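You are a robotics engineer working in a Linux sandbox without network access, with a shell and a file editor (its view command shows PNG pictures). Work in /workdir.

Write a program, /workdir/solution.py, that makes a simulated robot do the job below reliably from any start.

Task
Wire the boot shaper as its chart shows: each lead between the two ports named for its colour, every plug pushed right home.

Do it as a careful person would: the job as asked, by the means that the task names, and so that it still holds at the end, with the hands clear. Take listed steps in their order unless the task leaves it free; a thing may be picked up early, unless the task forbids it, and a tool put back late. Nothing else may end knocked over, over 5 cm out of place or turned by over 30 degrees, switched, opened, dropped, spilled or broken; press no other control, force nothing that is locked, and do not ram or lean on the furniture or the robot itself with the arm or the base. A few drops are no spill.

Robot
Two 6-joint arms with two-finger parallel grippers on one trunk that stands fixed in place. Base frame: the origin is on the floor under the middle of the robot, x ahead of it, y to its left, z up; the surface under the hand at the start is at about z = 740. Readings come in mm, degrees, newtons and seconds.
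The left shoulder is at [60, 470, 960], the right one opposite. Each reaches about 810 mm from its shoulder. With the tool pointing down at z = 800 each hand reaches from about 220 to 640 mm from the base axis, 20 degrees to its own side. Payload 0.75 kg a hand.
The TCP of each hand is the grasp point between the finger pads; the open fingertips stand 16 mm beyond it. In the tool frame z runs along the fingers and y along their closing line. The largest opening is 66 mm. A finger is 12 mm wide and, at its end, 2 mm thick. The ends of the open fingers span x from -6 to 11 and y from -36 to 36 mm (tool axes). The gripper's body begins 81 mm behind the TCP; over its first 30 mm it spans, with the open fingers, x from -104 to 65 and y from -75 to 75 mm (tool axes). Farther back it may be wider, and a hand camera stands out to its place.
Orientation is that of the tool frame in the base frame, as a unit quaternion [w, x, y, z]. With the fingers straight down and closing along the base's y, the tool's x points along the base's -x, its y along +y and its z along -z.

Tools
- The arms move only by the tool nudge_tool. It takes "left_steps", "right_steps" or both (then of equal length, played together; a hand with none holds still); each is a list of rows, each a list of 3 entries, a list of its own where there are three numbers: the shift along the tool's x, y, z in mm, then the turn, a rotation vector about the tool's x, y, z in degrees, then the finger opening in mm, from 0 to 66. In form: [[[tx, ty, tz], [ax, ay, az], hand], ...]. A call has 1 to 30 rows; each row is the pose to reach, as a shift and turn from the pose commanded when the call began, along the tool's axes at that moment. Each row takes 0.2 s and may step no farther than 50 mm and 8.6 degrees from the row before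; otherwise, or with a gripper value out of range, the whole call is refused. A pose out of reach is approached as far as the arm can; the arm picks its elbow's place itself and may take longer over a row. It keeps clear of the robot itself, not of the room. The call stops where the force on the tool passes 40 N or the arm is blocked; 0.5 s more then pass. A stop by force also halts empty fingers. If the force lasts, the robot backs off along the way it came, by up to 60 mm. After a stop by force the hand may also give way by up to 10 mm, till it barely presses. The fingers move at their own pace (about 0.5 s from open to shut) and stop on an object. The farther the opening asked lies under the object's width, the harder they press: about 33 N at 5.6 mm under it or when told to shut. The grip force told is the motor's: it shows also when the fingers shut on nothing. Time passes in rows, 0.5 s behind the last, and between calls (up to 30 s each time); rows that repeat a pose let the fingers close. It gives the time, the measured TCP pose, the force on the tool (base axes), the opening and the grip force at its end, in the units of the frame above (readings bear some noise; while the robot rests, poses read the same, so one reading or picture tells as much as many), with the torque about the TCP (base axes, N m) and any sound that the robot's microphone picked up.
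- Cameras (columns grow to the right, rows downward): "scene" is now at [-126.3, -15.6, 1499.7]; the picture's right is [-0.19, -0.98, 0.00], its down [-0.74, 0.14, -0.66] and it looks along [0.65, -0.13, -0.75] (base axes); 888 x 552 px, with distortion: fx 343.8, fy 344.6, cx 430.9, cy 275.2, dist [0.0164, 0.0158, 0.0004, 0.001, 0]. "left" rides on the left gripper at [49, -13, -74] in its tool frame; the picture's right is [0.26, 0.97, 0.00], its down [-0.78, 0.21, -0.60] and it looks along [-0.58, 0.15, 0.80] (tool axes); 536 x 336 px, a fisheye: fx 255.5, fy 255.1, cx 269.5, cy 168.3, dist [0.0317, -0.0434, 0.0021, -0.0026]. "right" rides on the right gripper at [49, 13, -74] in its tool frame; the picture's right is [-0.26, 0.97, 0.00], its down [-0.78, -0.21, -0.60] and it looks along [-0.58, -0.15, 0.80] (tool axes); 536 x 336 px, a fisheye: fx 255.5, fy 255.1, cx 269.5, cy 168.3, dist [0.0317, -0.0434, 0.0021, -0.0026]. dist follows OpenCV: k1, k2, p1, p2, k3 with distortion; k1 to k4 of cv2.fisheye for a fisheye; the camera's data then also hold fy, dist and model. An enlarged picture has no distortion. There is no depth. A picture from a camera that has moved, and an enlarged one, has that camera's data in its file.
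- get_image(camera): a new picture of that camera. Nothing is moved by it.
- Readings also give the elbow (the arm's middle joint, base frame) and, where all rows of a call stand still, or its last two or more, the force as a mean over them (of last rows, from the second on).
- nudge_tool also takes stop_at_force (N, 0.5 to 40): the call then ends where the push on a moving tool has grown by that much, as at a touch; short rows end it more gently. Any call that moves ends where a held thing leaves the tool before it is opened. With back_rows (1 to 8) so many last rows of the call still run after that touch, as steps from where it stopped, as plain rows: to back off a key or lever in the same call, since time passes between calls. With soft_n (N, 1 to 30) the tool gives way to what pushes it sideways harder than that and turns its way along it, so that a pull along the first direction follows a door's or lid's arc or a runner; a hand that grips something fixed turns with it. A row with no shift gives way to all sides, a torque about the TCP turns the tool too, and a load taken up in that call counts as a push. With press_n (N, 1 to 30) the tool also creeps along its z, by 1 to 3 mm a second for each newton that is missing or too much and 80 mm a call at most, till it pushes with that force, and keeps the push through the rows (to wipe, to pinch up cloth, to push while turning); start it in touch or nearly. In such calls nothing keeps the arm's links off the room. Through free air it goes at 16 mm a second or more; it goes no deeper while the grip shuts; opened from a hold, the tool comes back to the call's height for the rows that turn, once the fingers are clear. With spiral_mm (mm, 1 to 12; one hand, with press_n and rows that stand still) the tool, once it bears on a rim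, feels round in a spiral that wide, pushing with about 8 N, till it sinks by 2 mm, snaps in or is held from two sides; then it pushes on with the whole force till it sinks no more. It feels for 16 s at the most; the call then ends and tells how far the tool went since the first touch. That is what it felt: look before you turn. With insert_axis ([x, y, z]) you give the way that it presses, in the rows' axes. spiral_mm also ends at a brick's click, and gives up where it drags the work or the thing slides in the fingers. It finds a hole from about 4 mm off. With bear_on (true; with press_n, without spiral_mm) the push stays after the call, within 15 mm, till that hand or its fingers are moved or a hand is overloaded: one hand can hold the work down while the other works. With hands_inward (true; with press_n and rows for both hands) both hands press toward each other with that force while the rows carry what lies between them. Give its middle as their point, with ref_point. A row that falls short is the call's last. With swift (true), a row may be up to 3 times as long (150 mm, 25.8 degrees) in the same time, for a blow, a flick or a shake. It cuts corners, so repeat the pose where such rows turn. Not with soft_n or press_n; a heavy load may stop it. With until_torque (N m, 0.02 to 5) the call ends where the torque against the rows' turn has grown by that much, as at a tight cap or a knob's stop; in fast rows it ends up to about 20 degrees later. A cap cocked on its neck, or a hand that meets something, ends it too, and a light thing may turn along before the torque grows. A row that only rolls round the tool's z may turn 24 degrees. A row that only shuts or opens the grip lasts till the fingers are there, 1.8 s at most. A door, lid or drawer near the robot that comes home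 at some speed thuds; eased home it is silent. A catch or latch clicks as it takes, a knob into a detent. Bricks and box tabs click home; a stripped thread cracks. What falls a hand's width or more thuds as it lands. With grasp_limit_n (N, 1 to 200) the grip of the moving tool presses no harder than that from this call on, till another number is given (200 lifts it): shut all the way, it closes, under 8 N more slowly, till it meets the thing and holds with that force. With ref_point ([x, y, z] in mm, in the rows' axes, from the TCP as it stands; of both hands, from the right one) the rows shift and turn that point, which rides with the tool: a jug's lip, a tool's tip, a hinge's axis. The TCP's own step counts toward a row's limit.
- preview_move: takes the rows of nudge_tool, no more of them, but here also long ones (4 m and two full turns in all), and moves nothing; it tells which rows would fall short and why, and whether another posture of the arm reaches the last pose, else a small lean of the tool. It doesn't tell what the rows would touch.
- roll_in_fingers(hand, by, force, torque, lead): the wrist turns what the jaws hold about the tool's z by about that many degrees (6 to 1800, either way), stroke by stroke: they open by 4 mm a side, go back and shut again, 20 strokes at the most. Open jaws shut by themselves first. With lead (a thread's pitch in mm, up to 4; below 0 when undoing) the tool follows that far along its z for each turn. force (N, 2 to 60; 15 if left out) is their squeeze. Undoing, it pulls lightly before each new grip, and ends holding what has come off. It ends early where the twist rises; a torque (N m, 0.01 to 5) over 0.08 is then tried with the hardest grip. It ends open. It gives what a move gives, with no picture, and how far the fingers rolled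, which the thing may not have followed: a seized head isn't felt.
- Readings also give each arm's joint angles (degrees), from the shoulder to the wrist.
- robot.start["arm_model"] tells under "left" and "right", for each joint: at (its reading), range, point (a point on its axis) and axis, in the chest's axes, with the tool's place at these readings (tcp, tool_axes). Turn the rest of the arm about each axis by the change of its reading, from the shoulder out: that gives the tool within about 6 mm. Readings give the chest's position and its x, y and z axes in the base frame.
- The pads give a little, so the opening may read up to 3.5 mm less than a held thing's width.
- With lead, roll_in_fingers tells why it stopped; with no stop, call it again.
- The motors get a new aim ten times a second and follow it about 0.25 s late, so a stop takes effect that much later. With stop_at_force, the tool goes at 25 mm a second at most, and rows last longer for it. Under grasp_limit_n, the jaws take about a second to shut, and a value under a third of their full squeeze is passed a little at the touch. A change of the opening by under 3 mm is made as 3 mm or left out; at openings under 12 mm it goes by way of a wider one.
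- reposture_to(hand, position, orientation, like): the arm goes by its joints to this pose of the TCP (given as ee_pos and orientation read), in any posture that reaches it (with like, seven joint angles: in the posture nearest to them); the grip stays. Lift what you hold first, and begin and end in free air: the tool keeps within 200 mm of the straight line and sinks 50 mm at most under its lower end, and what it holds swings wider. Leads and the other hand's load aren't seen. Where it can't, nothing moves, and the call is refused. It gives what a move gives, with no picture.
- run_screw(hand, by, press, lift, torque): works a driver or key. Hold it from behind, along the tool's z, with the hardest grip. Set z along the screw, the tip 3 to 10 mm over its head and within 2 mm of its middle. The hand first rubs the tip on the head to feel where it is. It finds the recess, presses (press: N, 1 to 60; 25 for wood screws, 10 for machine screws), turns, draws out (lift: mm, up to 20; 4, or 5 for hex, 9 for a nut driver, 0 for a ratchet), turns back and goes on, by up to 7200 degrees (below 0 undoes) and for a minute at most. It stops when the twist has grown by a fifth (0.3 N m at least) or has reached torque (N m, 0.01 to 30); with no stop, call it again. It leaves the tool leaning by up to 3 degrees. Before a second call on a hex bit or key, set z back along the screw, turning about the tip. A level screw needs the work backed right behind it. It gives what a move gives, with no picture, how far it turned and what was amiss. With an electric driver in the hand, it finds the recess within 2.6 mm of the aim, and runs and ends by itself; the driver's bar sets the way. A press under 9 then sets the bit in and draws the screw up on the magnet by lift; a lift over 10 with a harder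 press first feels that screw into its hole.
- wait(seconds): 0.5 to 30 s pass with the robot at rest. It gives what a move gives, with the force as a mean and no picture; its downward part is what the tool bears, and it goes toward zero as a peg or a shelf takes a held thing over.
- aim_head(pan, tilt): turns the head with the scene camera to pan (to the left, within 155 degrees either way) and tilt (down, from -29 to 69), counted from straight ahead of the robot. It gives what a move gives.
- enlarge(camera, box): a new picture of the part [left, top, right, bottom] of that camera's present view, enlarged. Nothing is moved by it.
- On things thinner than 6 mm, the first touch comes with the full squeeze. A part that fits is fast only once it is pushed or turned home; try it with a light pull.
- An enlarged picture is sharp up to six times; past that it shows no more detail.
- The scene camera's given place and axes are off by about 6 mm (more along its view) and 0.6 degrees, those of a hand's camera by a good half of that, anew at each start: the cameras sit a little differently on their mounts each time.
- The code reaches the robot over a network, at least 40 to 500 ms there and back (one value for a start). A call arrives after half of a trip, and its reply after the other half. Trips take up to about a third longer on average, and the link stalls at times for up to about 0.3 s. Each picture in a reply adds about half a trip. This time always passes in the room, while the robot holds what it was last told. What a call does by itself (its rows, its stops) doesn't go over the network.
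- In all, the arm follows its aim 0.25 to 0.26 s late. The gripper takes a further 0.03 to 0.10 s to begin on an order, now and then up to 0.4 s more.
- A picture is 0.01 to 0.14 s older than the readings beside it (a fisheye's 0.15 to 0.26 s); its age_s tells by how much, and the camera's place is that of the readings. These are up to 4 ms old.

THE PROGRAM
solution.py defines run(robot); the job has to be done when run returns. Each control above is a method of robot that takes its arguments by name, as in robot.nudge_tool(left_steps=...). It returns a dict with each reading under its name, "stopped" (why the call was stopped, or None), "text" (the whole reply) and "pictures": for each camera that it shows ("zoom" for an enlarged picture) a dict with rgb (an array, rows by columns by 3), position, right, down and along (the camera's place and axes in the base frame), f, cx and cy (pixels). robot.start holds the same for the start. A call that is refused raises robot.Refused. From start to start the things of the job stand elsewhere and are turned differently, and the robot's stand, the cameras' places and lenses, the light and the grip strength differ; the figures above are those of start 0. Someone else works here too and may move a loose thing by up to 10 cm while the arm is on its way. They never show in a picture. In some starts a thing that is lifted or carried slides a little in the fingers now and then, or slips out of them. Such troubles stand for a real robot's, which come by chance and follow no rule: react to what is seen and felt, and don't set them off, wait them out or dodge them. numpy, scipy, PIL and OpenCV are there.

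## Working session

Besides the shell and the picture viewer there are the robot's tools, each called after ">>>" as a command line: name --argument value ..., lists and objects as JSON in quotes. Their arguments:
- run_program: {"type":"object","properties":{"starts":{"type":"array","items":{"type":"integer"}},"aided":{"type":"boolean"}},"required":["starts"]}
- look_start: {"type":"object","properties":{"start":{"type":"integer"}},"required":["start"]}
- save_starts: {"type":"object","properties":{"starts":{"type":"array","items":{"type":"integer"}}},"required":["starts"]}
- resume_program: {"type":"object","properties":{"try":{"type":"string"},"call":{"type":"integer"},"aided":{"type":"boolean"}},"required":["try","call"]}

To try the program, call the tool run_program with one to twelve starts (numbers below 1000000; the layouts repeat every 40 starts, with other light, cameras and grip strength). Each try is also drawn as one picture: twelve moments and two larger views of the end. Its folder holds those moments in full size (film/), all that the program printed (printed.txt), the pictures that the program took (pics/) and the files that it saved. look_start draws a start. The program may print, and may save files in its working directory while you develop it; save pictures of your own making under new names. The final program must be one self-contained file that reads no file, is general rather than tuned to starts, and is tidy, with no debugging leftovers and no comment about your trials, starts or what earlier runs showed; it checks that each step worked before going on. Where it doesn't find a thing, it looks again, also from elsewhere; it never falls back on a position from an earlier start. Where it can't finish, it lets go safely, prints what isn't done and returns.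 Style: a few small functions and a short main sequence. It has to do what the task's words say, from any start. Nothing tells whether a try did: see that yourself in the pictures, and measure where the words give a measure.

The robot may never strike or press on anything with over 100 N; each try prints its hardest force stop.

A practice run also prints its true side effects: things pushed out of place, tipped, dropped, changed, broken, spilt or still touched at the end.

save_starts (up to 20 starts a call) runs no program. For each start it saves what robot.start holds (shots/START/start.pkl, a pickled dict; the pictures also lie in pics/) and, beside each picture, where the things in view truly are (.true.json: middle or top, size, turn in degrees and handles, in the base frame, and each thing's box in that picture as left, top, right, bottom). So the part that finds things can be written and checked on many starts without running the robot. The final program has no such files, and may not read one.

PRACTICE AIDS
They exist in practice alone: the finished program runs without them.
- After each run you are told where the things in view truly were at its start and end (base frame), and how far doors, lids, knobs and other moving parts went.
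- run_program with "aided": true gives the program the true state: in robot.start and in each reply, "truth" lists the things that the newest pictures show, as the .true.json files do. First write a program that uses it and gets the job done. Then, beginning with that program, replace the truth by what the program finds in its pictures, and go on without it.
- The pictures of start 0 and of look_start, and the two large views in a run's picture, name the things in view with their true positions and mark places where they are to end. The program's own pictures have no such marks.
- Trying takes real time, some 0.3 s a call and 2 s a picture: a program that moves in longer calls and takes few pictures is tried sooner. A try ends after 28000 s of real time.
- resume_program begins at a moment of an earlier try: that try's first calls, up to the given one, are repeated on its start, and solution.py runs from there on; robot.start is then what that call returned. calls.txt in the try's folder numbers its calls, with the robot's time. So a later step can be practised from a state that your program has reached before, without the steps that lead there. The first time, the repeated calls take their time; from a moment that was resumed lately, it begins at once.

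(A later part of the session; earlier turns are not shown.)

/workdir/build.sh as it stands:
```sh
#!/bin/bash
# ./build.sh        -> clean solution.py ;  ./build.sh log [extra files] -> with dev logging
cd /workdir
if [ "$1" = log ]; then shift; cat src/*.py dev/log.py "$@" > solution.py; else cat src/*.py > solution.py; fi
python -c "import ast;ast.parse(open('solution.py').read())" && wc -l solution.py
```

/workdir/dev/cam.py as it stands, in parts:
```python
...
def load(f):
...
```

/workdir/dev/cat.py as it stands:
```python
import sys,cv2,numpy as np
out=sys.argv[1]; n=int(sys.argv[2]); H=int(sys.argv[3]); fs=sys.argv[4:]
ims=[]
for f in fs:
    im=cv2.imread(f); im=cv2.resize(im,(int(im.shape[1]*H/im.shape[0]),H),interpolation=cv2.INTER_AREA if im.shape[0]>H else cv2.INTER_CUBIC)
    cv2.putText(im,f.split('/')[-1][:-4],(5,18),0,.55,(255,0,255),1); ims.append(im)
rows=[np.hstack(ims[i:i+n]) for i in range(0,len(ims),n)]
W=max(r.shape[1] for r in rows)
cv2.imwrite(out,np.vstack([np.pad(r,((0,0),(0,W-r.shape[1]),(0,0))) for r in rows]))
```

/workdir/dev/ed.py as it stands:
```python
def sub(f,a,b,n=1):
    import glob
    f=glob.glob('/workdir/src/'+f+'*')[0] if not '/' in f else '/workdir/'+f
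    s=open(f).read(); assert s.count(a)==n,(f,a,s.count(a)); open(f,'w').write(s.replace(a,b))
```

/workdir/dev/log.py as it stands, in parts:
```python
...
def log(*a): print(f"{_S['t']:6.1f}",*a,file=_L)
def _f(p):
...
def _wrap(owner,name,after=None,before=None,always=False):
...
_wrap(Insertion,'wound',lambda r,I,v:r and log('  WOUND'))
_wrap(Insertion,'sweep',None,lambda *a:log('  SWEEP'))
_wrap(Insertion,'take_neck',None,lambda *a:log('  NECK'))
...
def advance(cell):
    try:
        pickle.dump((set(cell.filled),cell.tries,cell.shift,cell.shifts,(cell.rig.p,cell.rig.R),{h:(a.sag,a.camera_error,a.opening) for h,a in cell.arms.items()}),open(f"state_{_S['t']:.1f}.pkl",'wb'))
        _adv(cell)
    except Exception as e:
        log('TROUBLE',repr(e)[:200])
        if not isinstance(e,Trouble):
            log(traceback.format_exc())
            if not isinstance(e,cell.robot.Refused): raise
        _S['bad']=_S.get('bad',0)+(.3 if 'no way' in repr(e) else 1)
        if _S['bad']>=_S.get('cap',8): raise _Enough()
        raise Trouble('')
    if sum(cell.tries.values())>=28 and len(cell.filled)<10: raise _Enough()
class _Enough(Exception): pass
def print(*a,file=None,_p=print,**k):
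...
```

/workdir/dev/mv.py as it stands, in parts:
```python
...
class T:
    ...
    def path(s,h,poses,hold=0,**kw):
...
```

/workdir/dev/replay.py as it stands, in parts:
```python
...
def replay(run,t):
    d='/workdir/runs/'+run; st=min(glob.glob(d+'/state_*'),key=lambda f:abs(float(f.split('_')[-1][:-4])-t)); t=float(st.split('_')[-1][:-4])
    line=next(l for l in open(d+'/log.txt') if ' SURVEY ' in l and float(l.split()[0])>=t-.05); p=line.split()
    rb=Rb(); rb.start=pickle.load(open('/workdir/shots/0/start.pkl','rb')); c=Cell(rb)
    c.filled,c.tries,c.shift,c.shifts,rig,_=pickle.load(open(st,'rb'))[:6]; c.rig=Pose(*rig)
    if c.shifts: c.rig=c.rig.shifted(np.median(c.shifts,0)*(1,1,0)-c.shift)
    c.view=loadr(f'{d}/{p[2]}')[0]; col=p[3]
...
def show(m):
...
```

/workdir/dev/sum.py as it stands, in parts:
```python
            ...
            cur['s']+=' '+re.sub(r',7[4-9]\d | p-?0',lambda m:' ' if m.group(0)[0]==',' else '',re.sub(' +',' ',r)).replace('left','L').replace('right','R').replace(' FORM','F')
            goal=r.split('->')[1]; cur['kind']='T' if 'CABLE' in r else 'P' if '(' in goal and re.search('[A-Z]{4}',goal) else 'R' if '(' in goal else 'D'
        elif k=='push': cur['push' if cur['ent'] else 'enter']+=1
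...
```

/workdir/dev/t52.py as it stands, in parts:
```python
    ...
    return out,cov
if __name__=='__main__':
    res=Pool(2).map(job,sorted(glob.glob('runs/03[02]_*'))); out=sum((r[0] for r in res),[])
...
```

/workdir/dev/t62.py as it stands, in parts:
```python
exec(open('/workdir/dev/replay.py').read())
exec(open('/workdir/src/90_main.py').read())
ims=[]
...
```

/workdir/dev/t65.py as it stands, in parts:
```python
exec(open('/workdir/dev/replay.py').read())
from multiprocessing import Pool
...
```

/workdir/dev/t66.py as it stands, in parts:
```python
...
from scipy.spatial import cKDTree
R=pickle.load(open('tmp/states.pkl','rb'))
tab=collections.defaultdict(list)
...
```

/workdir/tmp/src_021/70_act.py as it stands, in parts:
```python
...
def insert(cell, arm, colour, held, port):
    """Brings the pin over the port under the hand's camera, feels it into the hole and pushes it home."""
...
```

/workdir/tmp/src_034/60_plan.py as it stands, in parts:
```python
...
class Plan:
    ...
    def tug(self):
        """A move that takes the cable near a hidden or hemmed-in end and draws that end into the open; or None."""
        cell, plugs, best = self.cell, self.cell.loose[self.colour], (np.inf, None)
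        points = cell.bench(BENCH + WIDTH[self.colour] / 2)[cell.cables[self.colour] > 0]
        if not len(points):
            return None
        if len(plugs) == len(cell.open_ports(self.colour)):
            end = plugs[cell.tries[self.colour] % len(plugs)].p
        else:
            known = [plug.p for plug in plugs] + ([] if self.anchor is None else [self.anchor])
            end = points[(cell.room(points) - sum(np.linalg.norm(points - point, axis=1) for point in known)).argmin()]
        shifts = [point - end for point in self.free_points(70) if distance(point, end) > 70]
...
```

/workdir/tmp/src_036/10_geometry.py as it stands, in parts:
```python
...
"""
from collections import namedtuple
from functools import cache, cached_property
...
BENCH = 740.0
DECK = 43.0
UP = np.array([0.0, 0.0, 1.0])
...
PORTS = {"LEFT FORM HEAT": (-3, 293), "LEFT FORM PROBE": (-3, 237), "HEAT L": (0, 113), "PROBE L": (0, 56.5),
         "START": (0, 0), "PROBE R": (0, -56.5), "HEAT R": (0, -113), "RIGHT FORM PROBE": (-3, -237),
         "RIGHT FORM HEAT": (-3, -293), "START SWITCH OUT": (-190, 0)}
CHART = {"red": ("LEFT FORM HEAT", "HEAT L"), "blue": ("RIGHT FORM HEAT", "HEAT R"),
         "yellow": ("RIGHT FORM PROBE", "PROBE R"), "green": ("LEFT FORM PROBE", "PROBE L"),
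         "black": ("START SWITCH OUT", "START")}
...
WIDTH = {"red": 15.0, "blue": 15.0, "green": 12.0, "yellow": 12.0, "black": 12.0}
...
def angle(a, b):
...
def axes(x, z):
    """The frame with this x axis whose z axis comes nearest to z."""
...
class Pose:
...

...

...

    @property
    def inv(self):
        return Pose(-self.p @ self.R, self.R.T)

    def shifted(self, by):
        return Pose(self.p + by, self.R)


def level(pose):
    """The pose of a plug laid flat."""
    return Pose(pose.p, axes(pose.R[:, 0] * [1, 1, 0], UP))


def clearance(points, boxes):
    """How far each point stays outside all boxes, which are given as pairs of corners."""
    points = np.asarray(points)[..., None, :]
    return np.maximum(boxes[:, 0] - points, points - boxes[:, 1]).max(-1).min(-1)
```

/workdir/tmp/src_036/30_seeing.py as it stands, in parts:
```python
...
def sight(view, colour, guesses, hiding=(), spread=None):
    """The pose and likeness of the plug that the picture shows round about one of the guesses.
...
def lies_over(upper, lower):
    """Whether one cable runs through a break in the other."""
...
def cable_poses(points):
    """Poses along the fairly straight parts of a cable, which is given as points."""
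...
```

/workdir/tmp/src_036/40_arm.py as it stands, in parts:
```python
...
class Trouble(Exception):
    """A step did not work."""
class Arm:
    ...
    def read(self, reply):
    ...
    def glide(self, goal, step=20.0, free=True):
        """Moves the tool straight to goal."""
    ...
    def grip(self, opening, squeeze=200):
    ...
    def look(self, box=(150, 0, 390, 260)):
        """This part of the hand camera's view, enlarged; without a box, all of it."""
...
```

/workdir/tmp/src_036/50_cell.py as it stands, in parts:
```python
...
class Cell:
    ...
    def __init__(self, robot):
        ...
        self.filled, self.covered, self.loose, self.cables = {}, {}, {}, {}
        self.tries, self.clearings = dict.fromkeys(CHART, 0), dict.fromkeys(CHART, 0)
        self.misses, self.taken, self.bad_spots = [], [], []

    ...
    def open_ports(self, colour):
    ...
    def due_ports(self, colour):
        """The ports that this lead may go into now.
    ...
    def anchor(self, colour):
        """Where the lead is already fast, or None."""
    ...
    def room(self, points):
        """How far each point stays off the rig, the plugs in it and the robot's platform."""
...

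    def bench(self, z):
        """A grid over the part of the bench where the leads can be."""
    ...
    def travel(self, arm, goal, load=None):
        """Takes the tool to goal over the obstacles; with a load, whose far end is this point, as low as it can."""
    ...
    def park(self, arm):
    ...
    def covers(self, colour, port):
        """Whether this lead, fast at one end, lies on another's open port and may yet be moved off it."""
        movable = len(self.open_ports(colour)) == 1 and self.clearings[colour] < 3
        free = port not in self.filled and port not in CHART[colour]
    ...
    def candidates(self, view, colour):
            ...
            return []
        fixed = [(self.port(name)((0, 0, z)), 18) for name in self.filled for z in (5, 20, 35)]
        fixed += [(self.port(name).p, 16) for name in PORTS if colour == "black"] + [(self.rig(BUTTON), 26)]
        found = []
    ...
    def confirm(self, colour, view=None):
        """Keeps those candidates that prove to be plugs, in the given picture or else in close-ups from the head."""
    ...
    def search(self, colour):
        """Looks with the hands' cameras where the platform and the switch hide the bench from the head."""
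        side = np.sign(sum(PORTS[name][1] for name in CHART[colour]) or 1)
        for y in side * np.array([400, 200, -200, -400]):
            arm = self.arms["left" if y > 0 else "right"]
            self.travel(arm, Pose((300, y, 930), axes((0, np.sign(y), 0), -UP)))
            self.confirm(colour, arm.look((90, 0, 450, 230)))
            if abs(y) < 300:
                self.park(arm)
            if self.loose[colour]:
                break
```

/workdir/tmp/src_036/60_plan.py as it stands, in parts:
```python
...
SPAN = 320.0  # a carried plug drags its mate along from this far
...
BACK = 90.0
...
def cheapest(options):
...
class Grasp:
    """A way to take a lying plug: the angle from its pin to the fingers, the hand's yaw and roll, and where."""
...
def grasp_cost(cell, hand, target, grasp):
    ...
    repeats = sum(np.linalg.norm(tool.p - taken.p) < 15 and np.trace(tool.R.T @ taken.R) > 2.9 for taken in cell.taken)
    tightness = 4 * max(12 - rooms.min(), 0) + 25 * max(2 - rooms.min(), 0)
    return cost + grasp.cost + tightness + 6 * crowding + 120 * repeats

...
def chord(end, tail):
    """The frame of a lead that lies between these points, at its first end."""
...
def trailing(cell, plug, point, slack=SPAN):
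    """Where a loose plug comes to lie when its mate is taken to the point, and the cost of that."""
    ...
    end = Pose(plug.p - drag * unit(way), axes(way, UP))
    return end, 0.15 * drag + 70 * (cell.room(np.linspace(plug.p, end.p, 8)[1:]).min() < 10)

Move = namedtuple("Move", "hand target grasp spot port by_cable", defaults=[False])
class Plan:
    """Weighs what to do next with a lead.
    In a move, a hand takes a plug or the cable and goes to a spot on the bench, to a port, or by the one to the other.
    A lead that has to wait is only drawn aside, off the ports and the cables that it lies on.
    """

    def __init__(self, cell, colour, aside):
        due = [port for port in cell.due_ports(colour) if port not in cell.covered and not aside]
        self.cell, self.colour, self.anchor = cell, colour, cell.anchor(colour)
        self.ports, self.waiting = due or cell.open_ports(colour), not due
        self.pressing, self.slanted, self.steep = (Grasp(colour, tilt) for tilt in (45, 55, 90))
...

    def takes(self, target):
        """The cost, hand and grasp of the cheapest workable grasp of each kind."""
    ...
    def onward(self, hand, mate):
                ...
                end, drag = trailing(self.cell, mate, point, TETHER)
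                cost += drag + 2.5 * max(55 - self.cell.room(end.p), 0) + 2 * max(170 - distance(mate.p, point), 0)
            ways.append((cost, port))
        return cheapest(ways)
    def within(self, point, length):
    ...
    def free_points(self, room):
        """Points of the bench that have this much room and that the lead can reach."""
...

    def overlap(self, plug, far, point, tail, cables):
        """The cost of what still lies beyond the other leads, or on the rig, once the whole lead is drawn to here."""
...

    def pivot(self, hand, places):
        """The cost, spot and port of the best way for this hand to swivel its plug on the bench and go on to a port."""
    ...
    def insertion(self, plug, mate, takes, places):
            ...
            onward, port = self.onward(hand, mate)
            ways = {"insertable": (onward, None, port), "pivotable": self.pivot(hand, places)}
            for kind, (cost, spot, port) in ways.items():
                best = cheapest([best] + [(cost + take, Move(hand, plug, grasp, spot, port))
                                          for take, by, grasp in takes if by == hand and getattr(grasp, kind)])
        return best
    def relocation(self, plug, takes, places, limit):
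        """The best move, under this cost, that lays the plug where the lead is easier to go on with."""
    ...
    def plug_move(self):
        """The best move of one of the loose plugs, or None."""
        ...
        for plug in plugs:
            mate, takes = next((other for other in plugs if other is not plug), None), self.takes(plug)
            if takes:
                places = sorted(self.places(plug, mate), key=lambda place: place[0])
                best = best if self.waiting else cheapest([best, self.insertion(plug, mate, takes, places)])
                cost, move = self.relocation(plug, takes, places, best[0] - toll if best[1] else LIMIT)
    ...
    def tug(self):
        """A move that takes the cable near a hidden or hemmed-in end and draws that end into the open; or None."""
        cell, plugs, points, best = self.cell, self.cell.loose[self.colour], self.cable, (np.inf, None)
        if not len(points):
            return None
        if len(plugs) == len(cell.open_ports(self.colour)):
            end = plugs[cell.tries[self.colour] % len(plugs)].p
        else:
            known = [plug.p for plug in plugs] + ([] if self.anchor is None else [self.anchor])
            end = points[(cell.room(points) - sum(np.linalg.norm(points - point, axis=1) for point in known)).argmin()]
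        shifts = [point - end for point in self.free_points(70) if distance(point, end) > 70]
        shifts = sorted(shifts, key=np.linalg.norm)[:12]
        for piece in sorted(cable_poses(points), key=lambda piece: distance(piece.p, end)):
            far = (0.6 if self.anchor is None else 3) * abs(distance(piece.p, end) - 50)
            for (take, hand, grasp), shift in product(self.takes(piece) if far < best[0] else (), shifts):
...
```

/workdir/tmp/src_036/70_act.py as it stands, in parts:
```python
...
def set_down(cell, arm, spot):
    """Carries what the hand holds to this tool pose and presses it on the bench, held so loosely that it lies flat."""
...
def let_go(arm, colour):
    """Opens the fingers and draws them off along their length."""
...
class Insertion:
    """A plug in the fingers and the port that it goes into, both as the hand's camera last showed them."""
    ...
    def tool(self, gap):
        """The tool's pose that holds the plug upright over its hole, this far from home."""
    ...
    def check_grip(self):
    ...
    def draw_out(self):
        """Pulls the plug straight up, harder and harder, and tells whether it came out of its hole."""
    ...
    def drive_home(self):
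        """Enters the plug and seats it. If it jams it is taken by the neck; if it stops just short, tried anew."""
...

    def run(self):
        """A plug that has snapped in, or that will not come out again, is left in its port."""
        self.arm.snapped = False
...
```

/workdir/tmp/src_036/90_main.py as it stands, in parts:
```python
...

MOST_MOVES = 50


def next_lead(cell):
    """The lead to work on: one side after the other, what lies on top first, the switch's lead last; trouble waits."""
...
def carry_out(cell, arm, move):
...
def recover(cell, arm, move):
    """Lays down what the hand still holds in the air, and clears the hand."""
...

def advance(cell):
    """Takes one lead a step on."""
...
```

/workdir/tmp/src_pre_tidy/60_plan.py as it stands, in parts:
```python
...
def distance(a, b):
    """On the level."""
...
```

```bash
cd /workdir && python - <<'E'
import sys
sys.path.insert(0,'dev')
from ed import sub
# ---- cell
sub('50','''        self.tries, self.clearings = dict.fromkeys(CHART, 0), dict.fromkeys(CHART, 0)
''','''        self.tries, self.clearings, self.setbacks = Counter(), Counter(), Counter()
''')
sub('10','from collections import namedtuple','from collections import Counter, namedtuple')
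sub('50','self.clearings[colour] < 3','self.clearings[colour] < 4')
sub('50','''    def bench(self, z):''','''    def snags(self, points):
        """Whether any of these points is where the cable of a finished lead may arch."""
        ends = [np.array([PORTS[name] for name in CHART[colour]]) for colour in CHART if not self.open_ports(colour)]
        boxes = np.array([((*xy.min(0) - (45, 10), 0), (*xy.max(0) + (45, 10), DECK + 110)) for xy in ends])
        return bool(ends) and clearance(self.rig.inv(points), boxes).min() < 0

    def bench(self, z):''')
sub('50','''        fixed = [(self.port(name)((0, 0, z)), 18) for name in self.filled for z in (5, 20, 35)]
''','''        error = 18 if view is self.view else 40
        fixed = [(self.port(name)((0, 0, z)), error) for name in self.filled for z in (5, 20, 35)]
''')
sub('50','''        for y in side * np.array([400, 200, -200, -400]):
            arm = self.arms["left" if y > 0 else "right"]
            self.travel(arm, Pose((300, y, 930), axes((0, np.sign(y), 0), -UP)))
            self.confirm(colour, arm.look((90, 0, 450, 230)))
            if abs(y) < 300:
                self.park(arm)
''','''        for y in side * np.array([400, 130, -130, -400]):
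            arm, inner = self.arms["left" if y > 0 else "right"], abs(y) < 300
            place = self.rig((-170, y, 200)) if inner else (300, y, 930)
            self.travel(arm, Pose(place, axes((0, np.sign(y), 0), -UP)))
            self.confirm(colour, arm.look((90, 0, 450, 230)))
            if inner:
                self.park(arm)
''')
# ---- plan
sub('60','''    tightness = 4 * max(12 - rooms.min(), 0) + 25 * max(2 - rooms.min(), 0)
''','''    tightness = 4 * max(12 - rooms.min(), 0) + 25 * max(2 - rooms.min(), 0) + 90 * cell.snags(points[grasp.margins > 0])
''')
sub('60','0.15 * drag + 70 * (cell.room','0.15 * drag + 120 * (cell.room')
sub('60','''    A lead that has to wait is only drawn aside, off the ports and the cables that it lies on.
    """

    def __init__(self, cell, colour, aside):
        due = [port for port in cell.due_ports(colour) if port not in cell.covered and not aside]
        self.cell, self.colour, self.anchor = cell, colour, cell.anchor(colour)
''','''    A lead that has to wait is only drawn aside: off the ports that it covers, or off the lead that it pins.
    """

    def __init__(self, cell, colour, pinned=None):
        due = [port for port in cell.due_ports(colour) if port not in cell.covered and not pinned]
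        self.cell, self.colour, self.pinned, self.anchor = cell, colour, pinned, cell.anchor(colour)
''')
sub('60','''    def takes(self, target):''','''    @property
    def unsure(self):
        """Whether a plug of the lead is out of sight."""
        return len(self.cell.loose[self.colour]) < len(self.cell.open_ports(self.colour))

    def lost_end(self):
        """The point where the cable goes out of sight; None if nothing of it is seen."""
        known = [plug.p for plug in self.cell.loose[self.colour]] + ([] if self.anchor is None else [self.anchor])
        spans = np.linalg.norm(self.cable[:, None] - np.reshape(known, (-1, 3)), axis=2)
        return cheapest(zip(self.cell.room(self.cable) - np.where(spans < SPAN, spans, 0).sum(1), self.cable))[1]

    def mate(self, plug):
        """The lead's other loose plug, or a guess at it; None if that one is in a port."""
        if not self.unsure:
            return next((other for other in self.cell.loose[self.colour] if other is not plug), None)
        end = self.lost_end()
        return chord(plug((-240, 0, 0)) if end is None or distance(end, plug.p) < 120 else end, plug.p)

    def points_of(self, colours):
        """Points on what is seen of these leads."""
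        cell = self.cell
        plugs = [plug((x, 0, 0)) for colour in colours for plug in cell.loose[colour] for x in (0, 25)]
        return np.vstack([cell.bench(BENCH)[sum(cell.cables[colour] for colour in colours) > 0][::10], *plugs])

    def takes(self, target):''')
sub('60','''                cost += drag + 2.5 * max(55 - self.cell.room(end.p), 0) + 2 * max(170 - distance(mate.p, point), 0)
''','''                hemmed = 9 * max(60 - self.cell.room(end.p), 0) + 3 * max(170 - distance(mate.p, point), 0)
                cost += drag + min(hemmed, 400)
''')
s=open('src/60_plan.py').read()
a=s.index('    def overlap(self'); b=s.index('    def pivot(self, hand, places):')
s=s[:a]+'''    def overlap(self, plug, mate, point, tail, pinned):
        """The cost of what still lies beyond these points, or on the rig, once the whole lead is drawn to here."""
        old, new = distance(plug.p, mate.p), distance(point, tail)
        bow = chord(plug.p, mate.p).inv(self.cable[::30])
        laid = chord(point, tail)(bow[(np.abs(bow[:, 1]) < 130) & (bow[:, 0] < 0)] * (new / old, 1, 1))
        ahead, aside, _ = (laid[:, None] - pinned).T
        beyond = ((ahead + 35) * (np.abs(aside) < 20)).max(0, initial=0)
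        cost = 5 * beyond.sum() / max(len(laid), 1) + 2 * beyond.max(initial=0) + 30 * (self.cell.room(laid) < 0).sum()
        return cost + 8 * max(old - new, 0) + angle(point - tail, plug.p - mate.p)

    def places(self, plug, mate):
        """The cost of bringing the plug to each free point, its pose there in line with its cable, and the mate's."""
        cell, found = self.cell, []
        others = [other.p for plugs in cell.loose.values() for other in plugs if other is not plug] + cell.bad_spots
        covered = [cell.port(port).p for port, colour in cell.covered.items() if colour == self.colour and self.waiting]
        cables, pinned = self.points_of(set(CHART) - {self.colour}), self.pinned and self.points_of([self.pinned])
        for point in self.free_points(45):
            if mate:
                end, cost = trailing(cell, mate, point)
                cost += self.unsure * 2 * max(90 - distance(end.p, mate.p), 0)
                cost += self.overlap(plug, mate, point, end.p, pinned) if self.pinned else 0
            else:
                end, cost = Pose(self.anchor), 0.3 * max(180 - distance(point, self.anchor), 0)
                cost += sum(4 * max(105 - angle((point - end.p) * (1, 1, 0), port - end.p), 0) for port in covered)
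            cost += 0.08 * distance(point, plug.p) + 0.5 * max(80 - cell.room(point), 0)
            cost += sum(1.5 * max(70 - distance(point, other), 0) for other in others)
            cost += 1.5 * (40 - np.linalg.norm(cables - point, axis=1).min(initial=40))
            found.append((cost, chord(point, end.p), mate and end))
        return sorted(found, key=lambda place: place[0])

'''+s[b:]
open('src/60_plan.py','w').write(s)
sub('60','''            ways = {"insertable": (onward, None, port), "pivotable": self.pivot(hand, places)}
            for kind, (cost, spot, port) in ways.items():
                best = cheapest([best] + [(cost + take, Move(hand, plug, grasp, spot, port))
''','''            ways = {"insertable": (onward, None, port), "pivotable": self.pivot(hand, places)}
            for kind, (cost, spot, port) in ways.items():
                best = cheapest([best] + [(cost + take + 120 * self.unsure, Move(hand, plug, grasp, spot, port))
''')
sub('60','''            mate, takes = next((other for other in plugs if other is not plug), None), self.takes(plug)
            if takes:
                places = sorted(self.places(plug, mate), key=lambda place: place[0])
''','''            mate, takes = self.mate(plug), self.takes(plug)
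            if takes:
                places = self.places(plug, mate)
''')
sub('60','''        cell, plugs, points, best = self.cell, self.cell.loose[self.colour], self.cable, (np.inf, None)
        if not len(points):
            return None
        if len(plugs) == len(cell.open_ports(self.colour)):
            end = plugs[cell.tries[self.colour] % len(plugs)].p
        else:
            known = [plug.p for plug in plugs] + ([] if self.anchor is None else [self.anchor])
            end = points[(cell.room(points) - sum(np.linalg.norm(points - point, axis=1) for point in known)).argmin()]
        shifts = [point - end for point in self.free_points(70) if distance(point, end) > 70]
        shifts = sorted(shifts, key=np.linalg.norm)[:12]
        for piece in sorted(cable_poses(points), key=lambda piece: distance(piece.p, end)):
''','''        cell, plugs, best = self.cell, self.cell.loose[self.colour], (np.inf, None)
        pieces = [piece for piece in cable_poses(self.cable) if self.anchor is None or not self.within(piece.p, 100)]
        if not pieces:
            return None
        end = self.lost_end() if self.unsure else plugs[cell.tries[self.colour] % len(plugs)].p
        shifts = [point - end for point in self.free_points(70) if distance(point, end) > 70]
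        shifts = sorted(shifts, key=np.linalg.norm)[:12]
        for piece in sorted(pieces, key=lambda piece: distance(piece.p, end)):
''')
open('src/60_plan.py','a').write('''
    def retreat(self, hand, port):
        """The move that takes a plug from this port so far into the open that the whole lead follows; or None."""
        plug = Pose(self.cell.port(port).p)
        mate = next(iter(self.cell.loose[self.colour]), plug.shifted((-1, 0, 0)))
        places = [(cost + 3 * max(120 - distance(end.p, mate.p), 0), place, end)
                  for cost, place, end in self.places(plug, mate)]
        return self.relocation(plug, [(0, hand, self.slanted)], places, np.inf)[1]
''')
# ---- act
sub('70','''    def run(self):
        """A plug that has snapped in''','''    def unplug(self):
        """Takes the plug where it was left, and tells whether it came out of its port again."""
        arm, self.held = self.arm, Grasp(self.colour, rear=0).tool.inv
        arm.opening = WIDTH[self.colour] + 16
        self.cell.travel(arm, self.tool(0) @ Pose((0, 0, -BACK)))
        arm.glide(self.tool(0), step=8, free=False)
        arm.grip(0)
        self.check_grip()
        self.look(2.5)
        return self.draw_out()

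    def run(self):
        """A plug that has snapped in''')
E
sed -n '/^def under_black/,/^def carry_out/p;/^def recover/,/^def attempt/p' src/90_main.py | head -5; grep -n "aside" src/*.py dev/log.py | cut -c1-140
```

```text
def under_black(cell, colour):
    """Whether the switch's lead lies over this one, or has been drawn off it only as far as a plug's neck."""
    black = cell.bench(BENCH)[cell.cables["black"] > 0]
    necks = [plug((-20, 0, 0)) for plug in cell.loose[colour] if cell.clearings["black"]]
    caught = any(distance(point, neck) < 8 for point, neck in product(black, necks))
src/60_plan.py:133:    A lead that has to wait is only drawn aside: off the ports that it covers, or off the lead that it pins.
src/60_plan.py:206:        ahead, aside, _ = (laid[:, None] - pinned).T
src/60_plan.py:207:        beyond = ((ahead + 35) * (np.abs(aside) < 20)).max(0, initial=0)
src/90_main.py:40:def choose_move(cell, colour, aside):
src/90_main.py:43:    plan, seen = Plan(cell, colour, aside), len(cell.loose[colour])
src/90_main.py:87:    move = choose_move(cell, colour, aside=other == "black")
dev/log.py:106:def _a_best(r,c,colour,aside):
```

```bash
cd /workdir && python - <<'E'
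import sys
sys.path.insert(0,'dev')
from ed import sub
s=open('src/60_plan.py').read()
s=s[:s.index('    def retreat(self')]+'''    def retreat(self, hand, port):
        """The tool pose that lays down a plug from this port so far off that the whole lead follows into the open."""
        start = Pose(self.cell.port(port).p)
        places = [(cost + 3 * max(120 - distance(end.p, start.p), 0), place, end)
                  for cost, place, end in self.places(start, start)]
        move = self.relocation(start, [(0, hand, self.slanted)], places, np.inf)[1]
        if move is None:
            raise Trouble("there is no room to lay the lead down")
        return move.spot
'''
open('src/60_plan.py','w').write(s)
sub('70','''        """Takes the plug where it was left, and tells whether it came out of its port again."""
        arm, self.held = self.arm, Grasp(self.colour, rear=0).tool.inv
        arm.opening = WIDTH[self.colour] + 16
''','''        """Takes the plug where it was left and draws it out. If it won't come it is pushed home again."""
        arm, self.held = self.arm, Grasp(self.colour, rear=0).tool.inv
        arm.opening, arm.snapped = WIDTH[self.colour] + 16, True
''')
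sub('70','''        self.look(2.5)
        return self.draw_out()
''','''        self.look(2.5)
        self.done = False
        if not self.draw_out():
            self.drive_home()
            raise Trouble(f"the plug will not come out of {self.port}")
''')
s=open('src/90_main.py').read()
a=s.index('def under_black'); b=s.index('def carry_out')
s=s[:a]+'''def pins(cell, upper, lower):
    """Whether a loose lead lies over another, or has been drawn off it only as far as a plug's neck."""
    cable = cell.bench(BENCH)[cell.cables[upper] > 0]
    necks = [plug((-20, 0, 0)) for plug in cell.loose[lower] if cell.clearings[upper]]
    caught = any(distance(point, neck) < 8 for point, neck in product(cable, necks))
    return cell.anchor(upper) is None and (caught or lies_over(cell.cables[upper], cell.cables[lower]))


def in_the_way(cell, colour):
    """The lead to be moved before this one, or None: one that lies on top of it, else one that covers its port."""
    uppers, turns = (["black"], 2) if cell.anchor(colour) is None else (CHART, 4)
    for upper in uppers:
        if upper != colour and cell.clearings[upper] < turns and pins(cell, upper, colour):
            return upper
    covers = [cell.covered.get(port) for port in cell.due_ports(colour)]
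    return covers[0] if all(covers) else None


def choose_move(cell, colour, pinned):
    """The next move for this lead, from the head's pictures or else from the hands'."""
    cell.confirm(colour)
    plan = Plan(cell, colour, pinned)
    if not cell.loose[colour] and (cell.tries[colour] % 3 != 1 or not plan.tug()):
        cell.search(colour)
    if move := plan.plug_move() or plan.tug():
        return move
    cell.setbacks[colour] += 1
    raise Trouble(f"no way to take the {colour} lead")


'''+s[b:]
a=s.index('def advance'); b=s.index('def attempt')
s=s[:a]+'''def start_over(cell, colour):
    """Unplugs a lead whose free end cannot be got at, and lays it out in the open."""
    plug = next(plug for plug in cell.filled.values() if plug.colour == colour)
    cell.setbacks[colour] = 0
    try:
        plug.unplug()
        del cell.filled[plug.port]
        set_down(cell, plug.arm, Plan(cell, colour).retreat(plug.arm.hand, plug.port))
    finally:
        let_go(plug.arm, colour)


def advance(cell):
    """Takes one lead a step on, or moves another out of its way."""
    lead = next_lead(cell)
    colour = in_the_way(cell, lead) or lead
    free = cell.anchor(colour) is None
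    cell.clearings[colour] += colour != lead
    cell.tries[colour] += 1
    if free:
        cell.setbacks[colour] = 0
    elif cell.setbacks[colour] >= MOST_SETBACKS:
        return start_over(cell, colour)
    move = choose_move(cell, colour, lead if free and colour != lead else None)
    try:
        carry_out(cell, cell.arms[move.hand], move)
    except (Trouble, cell.robot.Refused):
        cell.setbacks[colour] += 1
        recover(cell, cell.arms[move.hand], move)
        raise
    finally:
        cell.taken.append(move.target @ move.grasp.tool)


'''+s[b:]
s=s.replace('MOST_MOVES = 50\n','MOST_MOVES, MOST_SETBACKS = 60, 6\n')
s=s.replace('''    cell.setbacks[colour] += 1
    raise Trouble(f"no way''','''    cell.setbacks[colour] += 2
    raise Trouble(f"no way''')
open('src/90_main.py','w').write(s)
s=open('dev/replay.py').read()
s=s.replace("c.rig=Pose(*rig)\n","c.rig=Pose(*rig); c.tries=Counter(c.tries)\n")
open('dev/replay.py','w').write(s)
E
cat > dev/t67.py <<'E'
# offline: new plans against logged ones
exec(open('/workdir/dev/replay.py').read())
exec(open('/workdir/src/90_main.py').read())
from multiprocessing import Pool
R=[s for run in pickle.load(open('tmp/states.pkl','rb')) for s in run]
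def job(s):
    c,col=replay(s['run'],s['t']); c.filled={k:None for k in c.filled}; c.tries[col]+=1
    t=time.time(); p=Plan(c,col); m=p.plug_move() or p.tug()
    return s,m and (m.hand,m.by_cable,m.port,m.spot is not None),show(m),time.time()-t,p.unsure,c.anchor(col) is not None
if __name__=='__main__':
    S=[s for s in R if s['plan'] and s['survey'].split('|')[0].count('(') and s['run'][:3] in sys.argv[1:] and not any(p in s['filled'] for p in CHART[s['col']])]
    out=Pool(2).map(job,S,1); pickle.dump(out,open('tmp/plans.pkl','wb'))
    kind=lambda pl:'T' if 'CABLE' in pl else 'R' if not re.search(r'[A-Z]{4}',pl[5:]) else 'P' if pl.count('(')>1 else 'D'
    new=lambda k:'-' if not k else 'T' if k[1] else 'R' if not k[2] else 'P' if k[3] else 'D'
    print(len(out),Counter((kind(s['plan'])+new(k),u) for s,k,_,_,u,_ in out),'max t',max(o[3] for o in out))
    for s,k,txt,t,u,a in out:
        if u or (kind(s['plan'])=='R')!=(new(k)=='R'): print(s['run'][:3]+'/'+s['run'][9:],int(s['t']),s['col'][:3],'rig',s['rig'][:2].astype(int),'U'*u,kind(s['plan']),'=>',re.sub(r',74\d| None| r3','',txt))
E
time python dev/t67.py 036
```

```text
78 Counter({('DD', False): 28, ('PP', False): 18, ('DP', False): 9, ('RR', False): 6, ('RD', False): 4, ('RP', False): 3, ('TR', True): 3, ('DR', True): 2, ('DR', False): 2, ('TD', True): 1, ('PR', False): 1, ('DP', True): 1}) max t 4.744836807250977
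036/34 455 gre rig [535 -47]  R => right (313,-433 y-96) t72/0 c0 -> (448,-509 y-72) PROBE L
036/34 600 gre rig [535 -47] U D => left (404,293 y102) t72/0 c0 -> (316,393 y98)
036/37 402 yel rig [478  48] U T => right (217,-301 y-84) t90/0 c45 -> (402,-472 y-64)
036/44 463 blu rig [585  -1]  D => right (529,-308 y-84) t72/0 r23 c75 -> (365,-521 y-104)
036/46 528 blu rig [588  50] U T => left (504,116 y126) t72/180 c43 -> (456,250 y122)
036/46 769 yel rig [588  49]  R => left (472,122 y150) t90/0 c22 -> (323,431,751 y123) PROBE R
036/52 364 blu rig [484 104] U D => left (366,135 y-114) t90/0 c0 -> (336,5 y-124)
036/52 1259 bla rig [483 103] U T => left (238,514 y84) t55/0 c64 -> START
036/58 455 red rig [532  51]  P => left (466,256 y-90) t90/180 r-24 c54 -> (335,192 y-111)
036/62 381 gre rig [584 -46]  D => right (499,-225 y84) t72/180 c45 -> (452,-177 y92)
036/66 13 bla rig [586  -7]  R => left (489,483 y78) t55/0 c0 -> START
036/66 60 bla rig [578   7]  R => left (320,511 y108) t55/0 c0 -> START
036/73 12 bla rig [578  58]  R => left (345,552 y84) t55/0 c0 -> START
036/73 55 bla rig [586  42]  R => left (393,462 y66) t90/0 c26 -> (476,513,751 y67) START
036/73 917 bla rig [584  49]  R => left (346,141 y156) t55/0 c22 -> START
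036/73 1028 bla rig [584  49] U T => left (535,472 y119) t90/180 c0 -> (452,160 y-152)
036/73 1127 bla rig [583  49] U D => left (401,419 y150) t72/0 c0 -> (386,-142 y-48) START/workdir/src/10_geometry.py:47: RuntimeWarning: invalid value encountered in divide
  return np.asarray(v, float) / np.linalg.norm(v)

real	1m51.904s
user	3m37.306s
sys	0m3.536s
```

```bash
cd /workdir && python - <<'E'
import sys
sys.path.insert(0,'dev')
from ed import sub
sub('10','return np.asarray(v, float) / np.linalg.norm(v)','return np.asarray(v, float) / max(np.linalg.norm(v), 1e-9)')
s=open('dev/log.py').read()
s=s.replace("_wrap(Insertion,'sweep',None","_wrap(Insertion,'unplug',lambda r,I:log('  UNPLUGGED',I.port),lambda I:log('UNPLUG',I.colour,I.port,I.arm.hand,I.azimuth))\n_wrap(Plan,'retreat',lambda r,p,h,port:log('  RETREAT',_f(r@p.slanted.tool.inv)))\n_wrap(Insertion,'sweep',None")
s=s.replace("_S.get('cap',8)","_S.get('cap',13)").replace(">=28 and",">=34 and")
open('dev/log.py','w').write(s)
E
cat > dev/unplug.py <<'E'
MOST_MOVES=4
_once=set(); _run_i=Insertion.run; _next=next_lead
def _r(I):
    _run_i(I)
    if I.colour not in _once: _once.add(I.colour); I.cell.setbacks[I.colour]=6
Insertion.run=_r
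def next_lead(cell): return next((c for c in CHART if cell.setbacks[c]>=6),None) or _next(cell)
E
./build.sh log dev/unplug.py
```

```text
1825 solution.py
```

>>> run_program --starts '[34,48,52]' --aided true

```text
start 34: the program ran to its end; ended at 107 s after 56 calls; force stops 0; side effects: none; picture: runs/037_start34/film.png
truly, at the start (base frame, mm): red lead middle [399.0, 233.0, 745.0]; red plug middle [452.0, 378.0, 747.0], turned -140.0 degrees; red plug middle [439.0, 82.0, 747.0], turned -41.0 degrees; green lead middle [373.0, -299.0, 743.0]; green plug middle [337.0, -156.0, 746.0], turned -99.0 degrees; green plug middle [316.0, -435.0, 746.0], turned -120.0 degrees; black lead middle [405.0, 227.0, 743.0]; black plug middle [399.0, 376.0, 746.0], turned -34.0 degrees; black plug middle [314.0, 109.0, 746.0], turned 178.0 degrees; yellow lead middle [380.0, -436.0, 744.0]; yellow plug middle [350.0, -292.0, 746.0], turned -98.0 degrees; yellow plug middle [319.0, -570.0, 746.0], turned -44.0 degrees; blue lead middle [498.0, -364.0, 765.0]; blue plug middle [420.0, -234.0, 747.0], turned -22.0 degrees; blue plug middle [530.0, -509.0, 747.0], turned 56.0 degrees
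truly, at the end (base frame, mm): red lead middle [399.0, 233.0, 745.0]; red plug middle [452.0, 378.0, 747.0], turned -140.0 degrees; red plug middle [439.0, 82.0, 747.0], turned -41.0 degrees; green lead middle [373.0, -299.0, 743.0]; green plug middle [337.0, -156.0, 746.0], turned -11.0 degrees; green plug middle [316.0, -435.0, 746.0], turned -170.0 degrees; black lead middle [405.0, 227.0, 743.0]; black plug middle [399.0, 376.0, 746.0], turned -34.0 degrees; black plug middle [314.0, 109.0, 746.0], turned 178.0 degrees; yellow lead middle [380.0, -436.0, 744.0]; yellow plug middle [350.0, -292.0, 746.0], turned -98.0 degrees; yellow plug middle [319.0, -570.0, 746.0], turned -73.0 degrees; blue lead middle [513.0, -117.0, 809.0]; blue plug middle [414.0, -184.0, 749.0], turned -58.0 degrees; blue plug middle [532.0, -162.0, 789.0], turned -179.0 degrees; pressure stud middle [267.0, 631.0, 758.0], turned -90.0 degrees
truly, parts that move: spares box lid flap turns from 90 (shut) to 0 (open) degrees: 0 at the start, 0 to 0 on the way, 0 at the end
CRASH ^^^
  File "solution.py", line 1660, in run
    attempt(advance, cell)
    ~~~~~~~^^^^^^^^^^^^^^^
  File "solution.py", line 1646, in attempt
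    step(cell)
    ~~~~^^^^^^
  File "solution.py", line 1793, in advance
    _adv(cell)
    ~~~~^^^^^^
  File "solution.py", line 1624, in advance
    colour = in_the_way(cell, lead) or lead
             ~~~~~~~~~~^^^^^^^^^^^^
  File "solution.py", line 1710, in g
    try: r=f(*a,**k)
           ~^^^^^^^^
  File "solution.py", line 1565, in in_the_way
    return covers[0] if all(covers) else None
           ~~~~~~^^^
IndexError: list index out of range

start 48: the program ran to its end; ended at 123 s after 66 calls; force stops 0; side effects: none; picture: runs/037_start48/film.png
truly, at the start (base frame, mm): red lead middle [402.0, 312.0, 746.0]; red plug middle [410.0, 464.0, 747.0], turned -126.0 degrees; red plug middle [486.0, 178.0, 747.0], turned 51.0 degrees; green lead middle [456.0, -246.0, 746.0]; green plug middle [375.0, -126.0, 746.0], turned 64.0 degrees; green plug middle [452.0, -395.0, 746.0], turned -149.0 degrees; black lead middle [406.0, 498.0, 743.0]; black plug middle [325.0, 624.0, 746.0], turned 0.0 degrees; black plug middle [388.0, 351.0, 746.0], turned 152.0 degrees; yellow lead middle [328.0, -204.0, 743.0]; yellow plug middle [268.0, -69.0, 746.0], turned -9.0 degrees; yellow plug middle [295.0, -348.0, 746.0], turned -165.0 degrees; blue lead middle [484.0, -221.0, 751.0]; blue plug middle [447.0, -102.0, 747.0], turned 153.0 degrees; blue plug middle [531.0, -386.0, 747.0], turned 4.0 degrees
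truly, at the end (base frame, mm): red lead middle [542.0, 185.0, 816.0]; red plug middle [532.0, 212.0, 789.0], turned -3.0 degrees; red plug middle [512.0, 274.0, 753.0], turned 103.0 degrees; green lead middle [456.0, -246.0, 746.0]; green plug middle [375.0, -126.0, 746.0], turned 178.0 degrees; green plug middle [452.0, -395.0, 746.0], turned -149.0 degrees; black lead middle [406.0, 498.0, 743.0]; black plug middle [325.0, 624.0, 746.0], turned 6.0 degrees; black plug middle [388.0, 351.0, 746.0], turned -154.0 degrees; yellow lead middle [328.0, -204.0, 743.0]; yellow plug middle [268.0, -70.0, 746.0], turned -6.0 degrees; yellow plug middle [295.0, -348.0, 746.0], turned -165.0 degrees; blue lead middle [484.0, -221.0, 751.0]; blue plug middle [447.0, -102.0, 747.0], turned 153.0 degrees; blue plug middle [531.0, -386.0, 747.0], turned 4.0 degrees; spares box lid flap middle [422.0, -577.0, 741.0], turned to 0.0 degrees (shut 90.0, open 0.0)
truly, parts that move: spares box lid flap turns from 90 (shut) to 0 (open) degrees: 0 at the start, 0 to 0 on the way, 0 at the end
CRASH ^^^
  File "solution.py", line 1660, in run
    attempt(advance, cell)
    ~~~~~~~^^^^^^^^^^^^^^^
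  File "solution.py", line 1646, in attempt
    step(cell)
    ~~~~^^^^^^
  File "solution.py", line 1793, in advance
    _adv(cell)
    ~~~~^^^^^^
  File "solution.py", line 1624, in advance
    colour = in_the_way(cell, lead) or lead
             ~~~~~~~~~~^^^^^^^^^^^^
  File "solution.py", line 1710, in g
    try: r=f(*a,**k)
           ~^^^^^^^^
  File "solution.py", line 1565, in in_the_way
    return covers[0] if all(covers) else None
           ~~~~~~^^^
IndexError: list index out of range

start 52: the program ran to its end; ended at 192 s after 107 calls; force stops 3, the hardest at 40 N; side effects: none; picture: runs/037_start52/film.png
truly, at the start (base frame, mm): red lead middle [406.0, 380.0, 748.0]; red plug middle [440.0, 531.0, 747.0], turned -111.0 degrees; red plug middle [355.0, 248.0, 747.0], turned -107.0 degrees; green lead middle [399.0, -111.0, 744.0]; green plug middle [429.0, 43.0, 746.0], turned 98.0 degrees; green plug middle [313.0, -212.0, 746.0], turned 39.0 degrees; black lead middle [270.0, 370.0, 743.0]; black plug middle [239.0, 516.0, 746.0], turned -23.0 degrees; black plug middle [201.0, 239.0, 746.0], turned -173.0 degrees; yellow lead middle [258.0, -152.0, 743.0]; yellow plug middle [206.0, -14.0, 746.0], turned -9.0 degrees; yellow plug middle [216.0, -293.0, 746.0], turned -172.0 degrees; blue lead middle [409.0, -201.0, 743.0]; blue plug middle [423.0, -64.0, 747.0], turned -106.0 degrees; blue plug middle [387.0, -358.0, 747.0], turned -120.0 degrees
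truly, at the end (base frame, mm): red lead middle [478.0, 181.0, 815.0]; red plug middle [482.0, 212.0, 789.0], turned -2.0 degrees; red plug middle [371.0, 211.0, 754.0], turned -94.0 degrees; green lead middle [399.0, -111.0, 744.0]; green plug middle [429.0, 43.0, 746.0], turned 98.0 degrees; green plug middle [313.0, -212.0, 746.0], turned 39.0 degrees; black lead middle [270.0, 370.0, 743.0]; black plug middle [239.0, 516.0, 746.0], turned -23.0 degrees; yellow lead middle [258.0, -152.0, 743.0]; yellow plug middle [206.0, -14.0, 746.0], turned -9.0 degrees; yellow plug middle [216.0, -293.0, 746.0], turned -172.0 degrees; blue lead middle [409.0, -201.0, 743.0]; blue plug middle [423.0, -64.0, 747.0], turned -106.0 degrees; blue plug middle [387.0, -358.0, 747.0], turned -120.0 degrees; spares box lid flap middle [372.0, -577.0, 741.0], turned to 0.0 degrees (shut 90.0, open 0.0); spares box left lid wing middle [244.0, -677.0, 741.0], turned to 0.0 degrees (shut 90.0, open 0.0)
truly, parts that move: spares box lid flap turns from 90 (shut) to 0 (open) degrees: 0 at the start, 0 to 0 on the way, 0 at the end; spares box left lid wing turns from 90 (shut) to 0 (open) degrees: 0 at the start, 0 to 0 on the way, 0 at the end
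CRASH ^^^
  File "solution.py", line 1660, in run
    attempt(advance, cell)
    ~~~~~~~^^^^^^^^^^^^^^^
  File "solution.py", line 1646, in attempt
    step(cell)
    ~~~~^^^^^^
  File "solution.py", line 1793, in advance
    _adv(cell)
    ~~~~^^^^^^
  File "solution.py", line 1624, in advance
    colour = in_the_way(cell, lead) or lead
             ~~~~~~~~~~^^^^^^^^^^^^
  File "solution.py", line 1710, in g
    try: r=f(*a,**k)
           ~^^^^^^^^
  File "solution.py", line 1565, in in_the_way
    return covers[0] if all(covers) else None
           ~~~~~~^^^
IndexError: list index out of range
```

```bash
cd /workdir && python - <<'E'
import sys
sys.path.insert(0,'dev')
from ed import sub
sub('90','return covers[0] if all(covers) else None','return covers[0] if covers and all(covers) else None')
E
python dev/sum.py -v runs/037* | cut -c1-170; python dev/cat.py tmp/s.png 3 330 $(ls runs/037_start48/film/* | sed -n '3,11p')
```

```text
== runs/037_start34 1/10 P12! | 107.0 CRASH Traceback (most recent call last):107.0 END real 214
   12 v003 blu R (524,-490 y-66) t55/0 c13 -> (382,-589 y-96 p10) HEAT R OK e1 p2 e1 p2 !! r('list index out of range
== runs/037_start48 1/10 P15! | 122.8 CRASH Traceback (most recent call last):122.8 END real 279
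   13 v003 red L (393,461 y102) t72/0 c0 -> (277,-167 y-102 p10) HEAT L OK e1 p5 e1 p5 !! r('list index out of range
== runs/037_start52 1/10 P216ds!* | 191.8 CRASH Traceback (most recent call last):191.8 END real 408
   13 v003 red L (439,511 y66) t72/0 c0 -> (292,623 y100 p10) HEAT L [40N] [40N] [40N] DRAWN True SWEEP OK e2 p16 e2 p16 !! r('list index out of range
```

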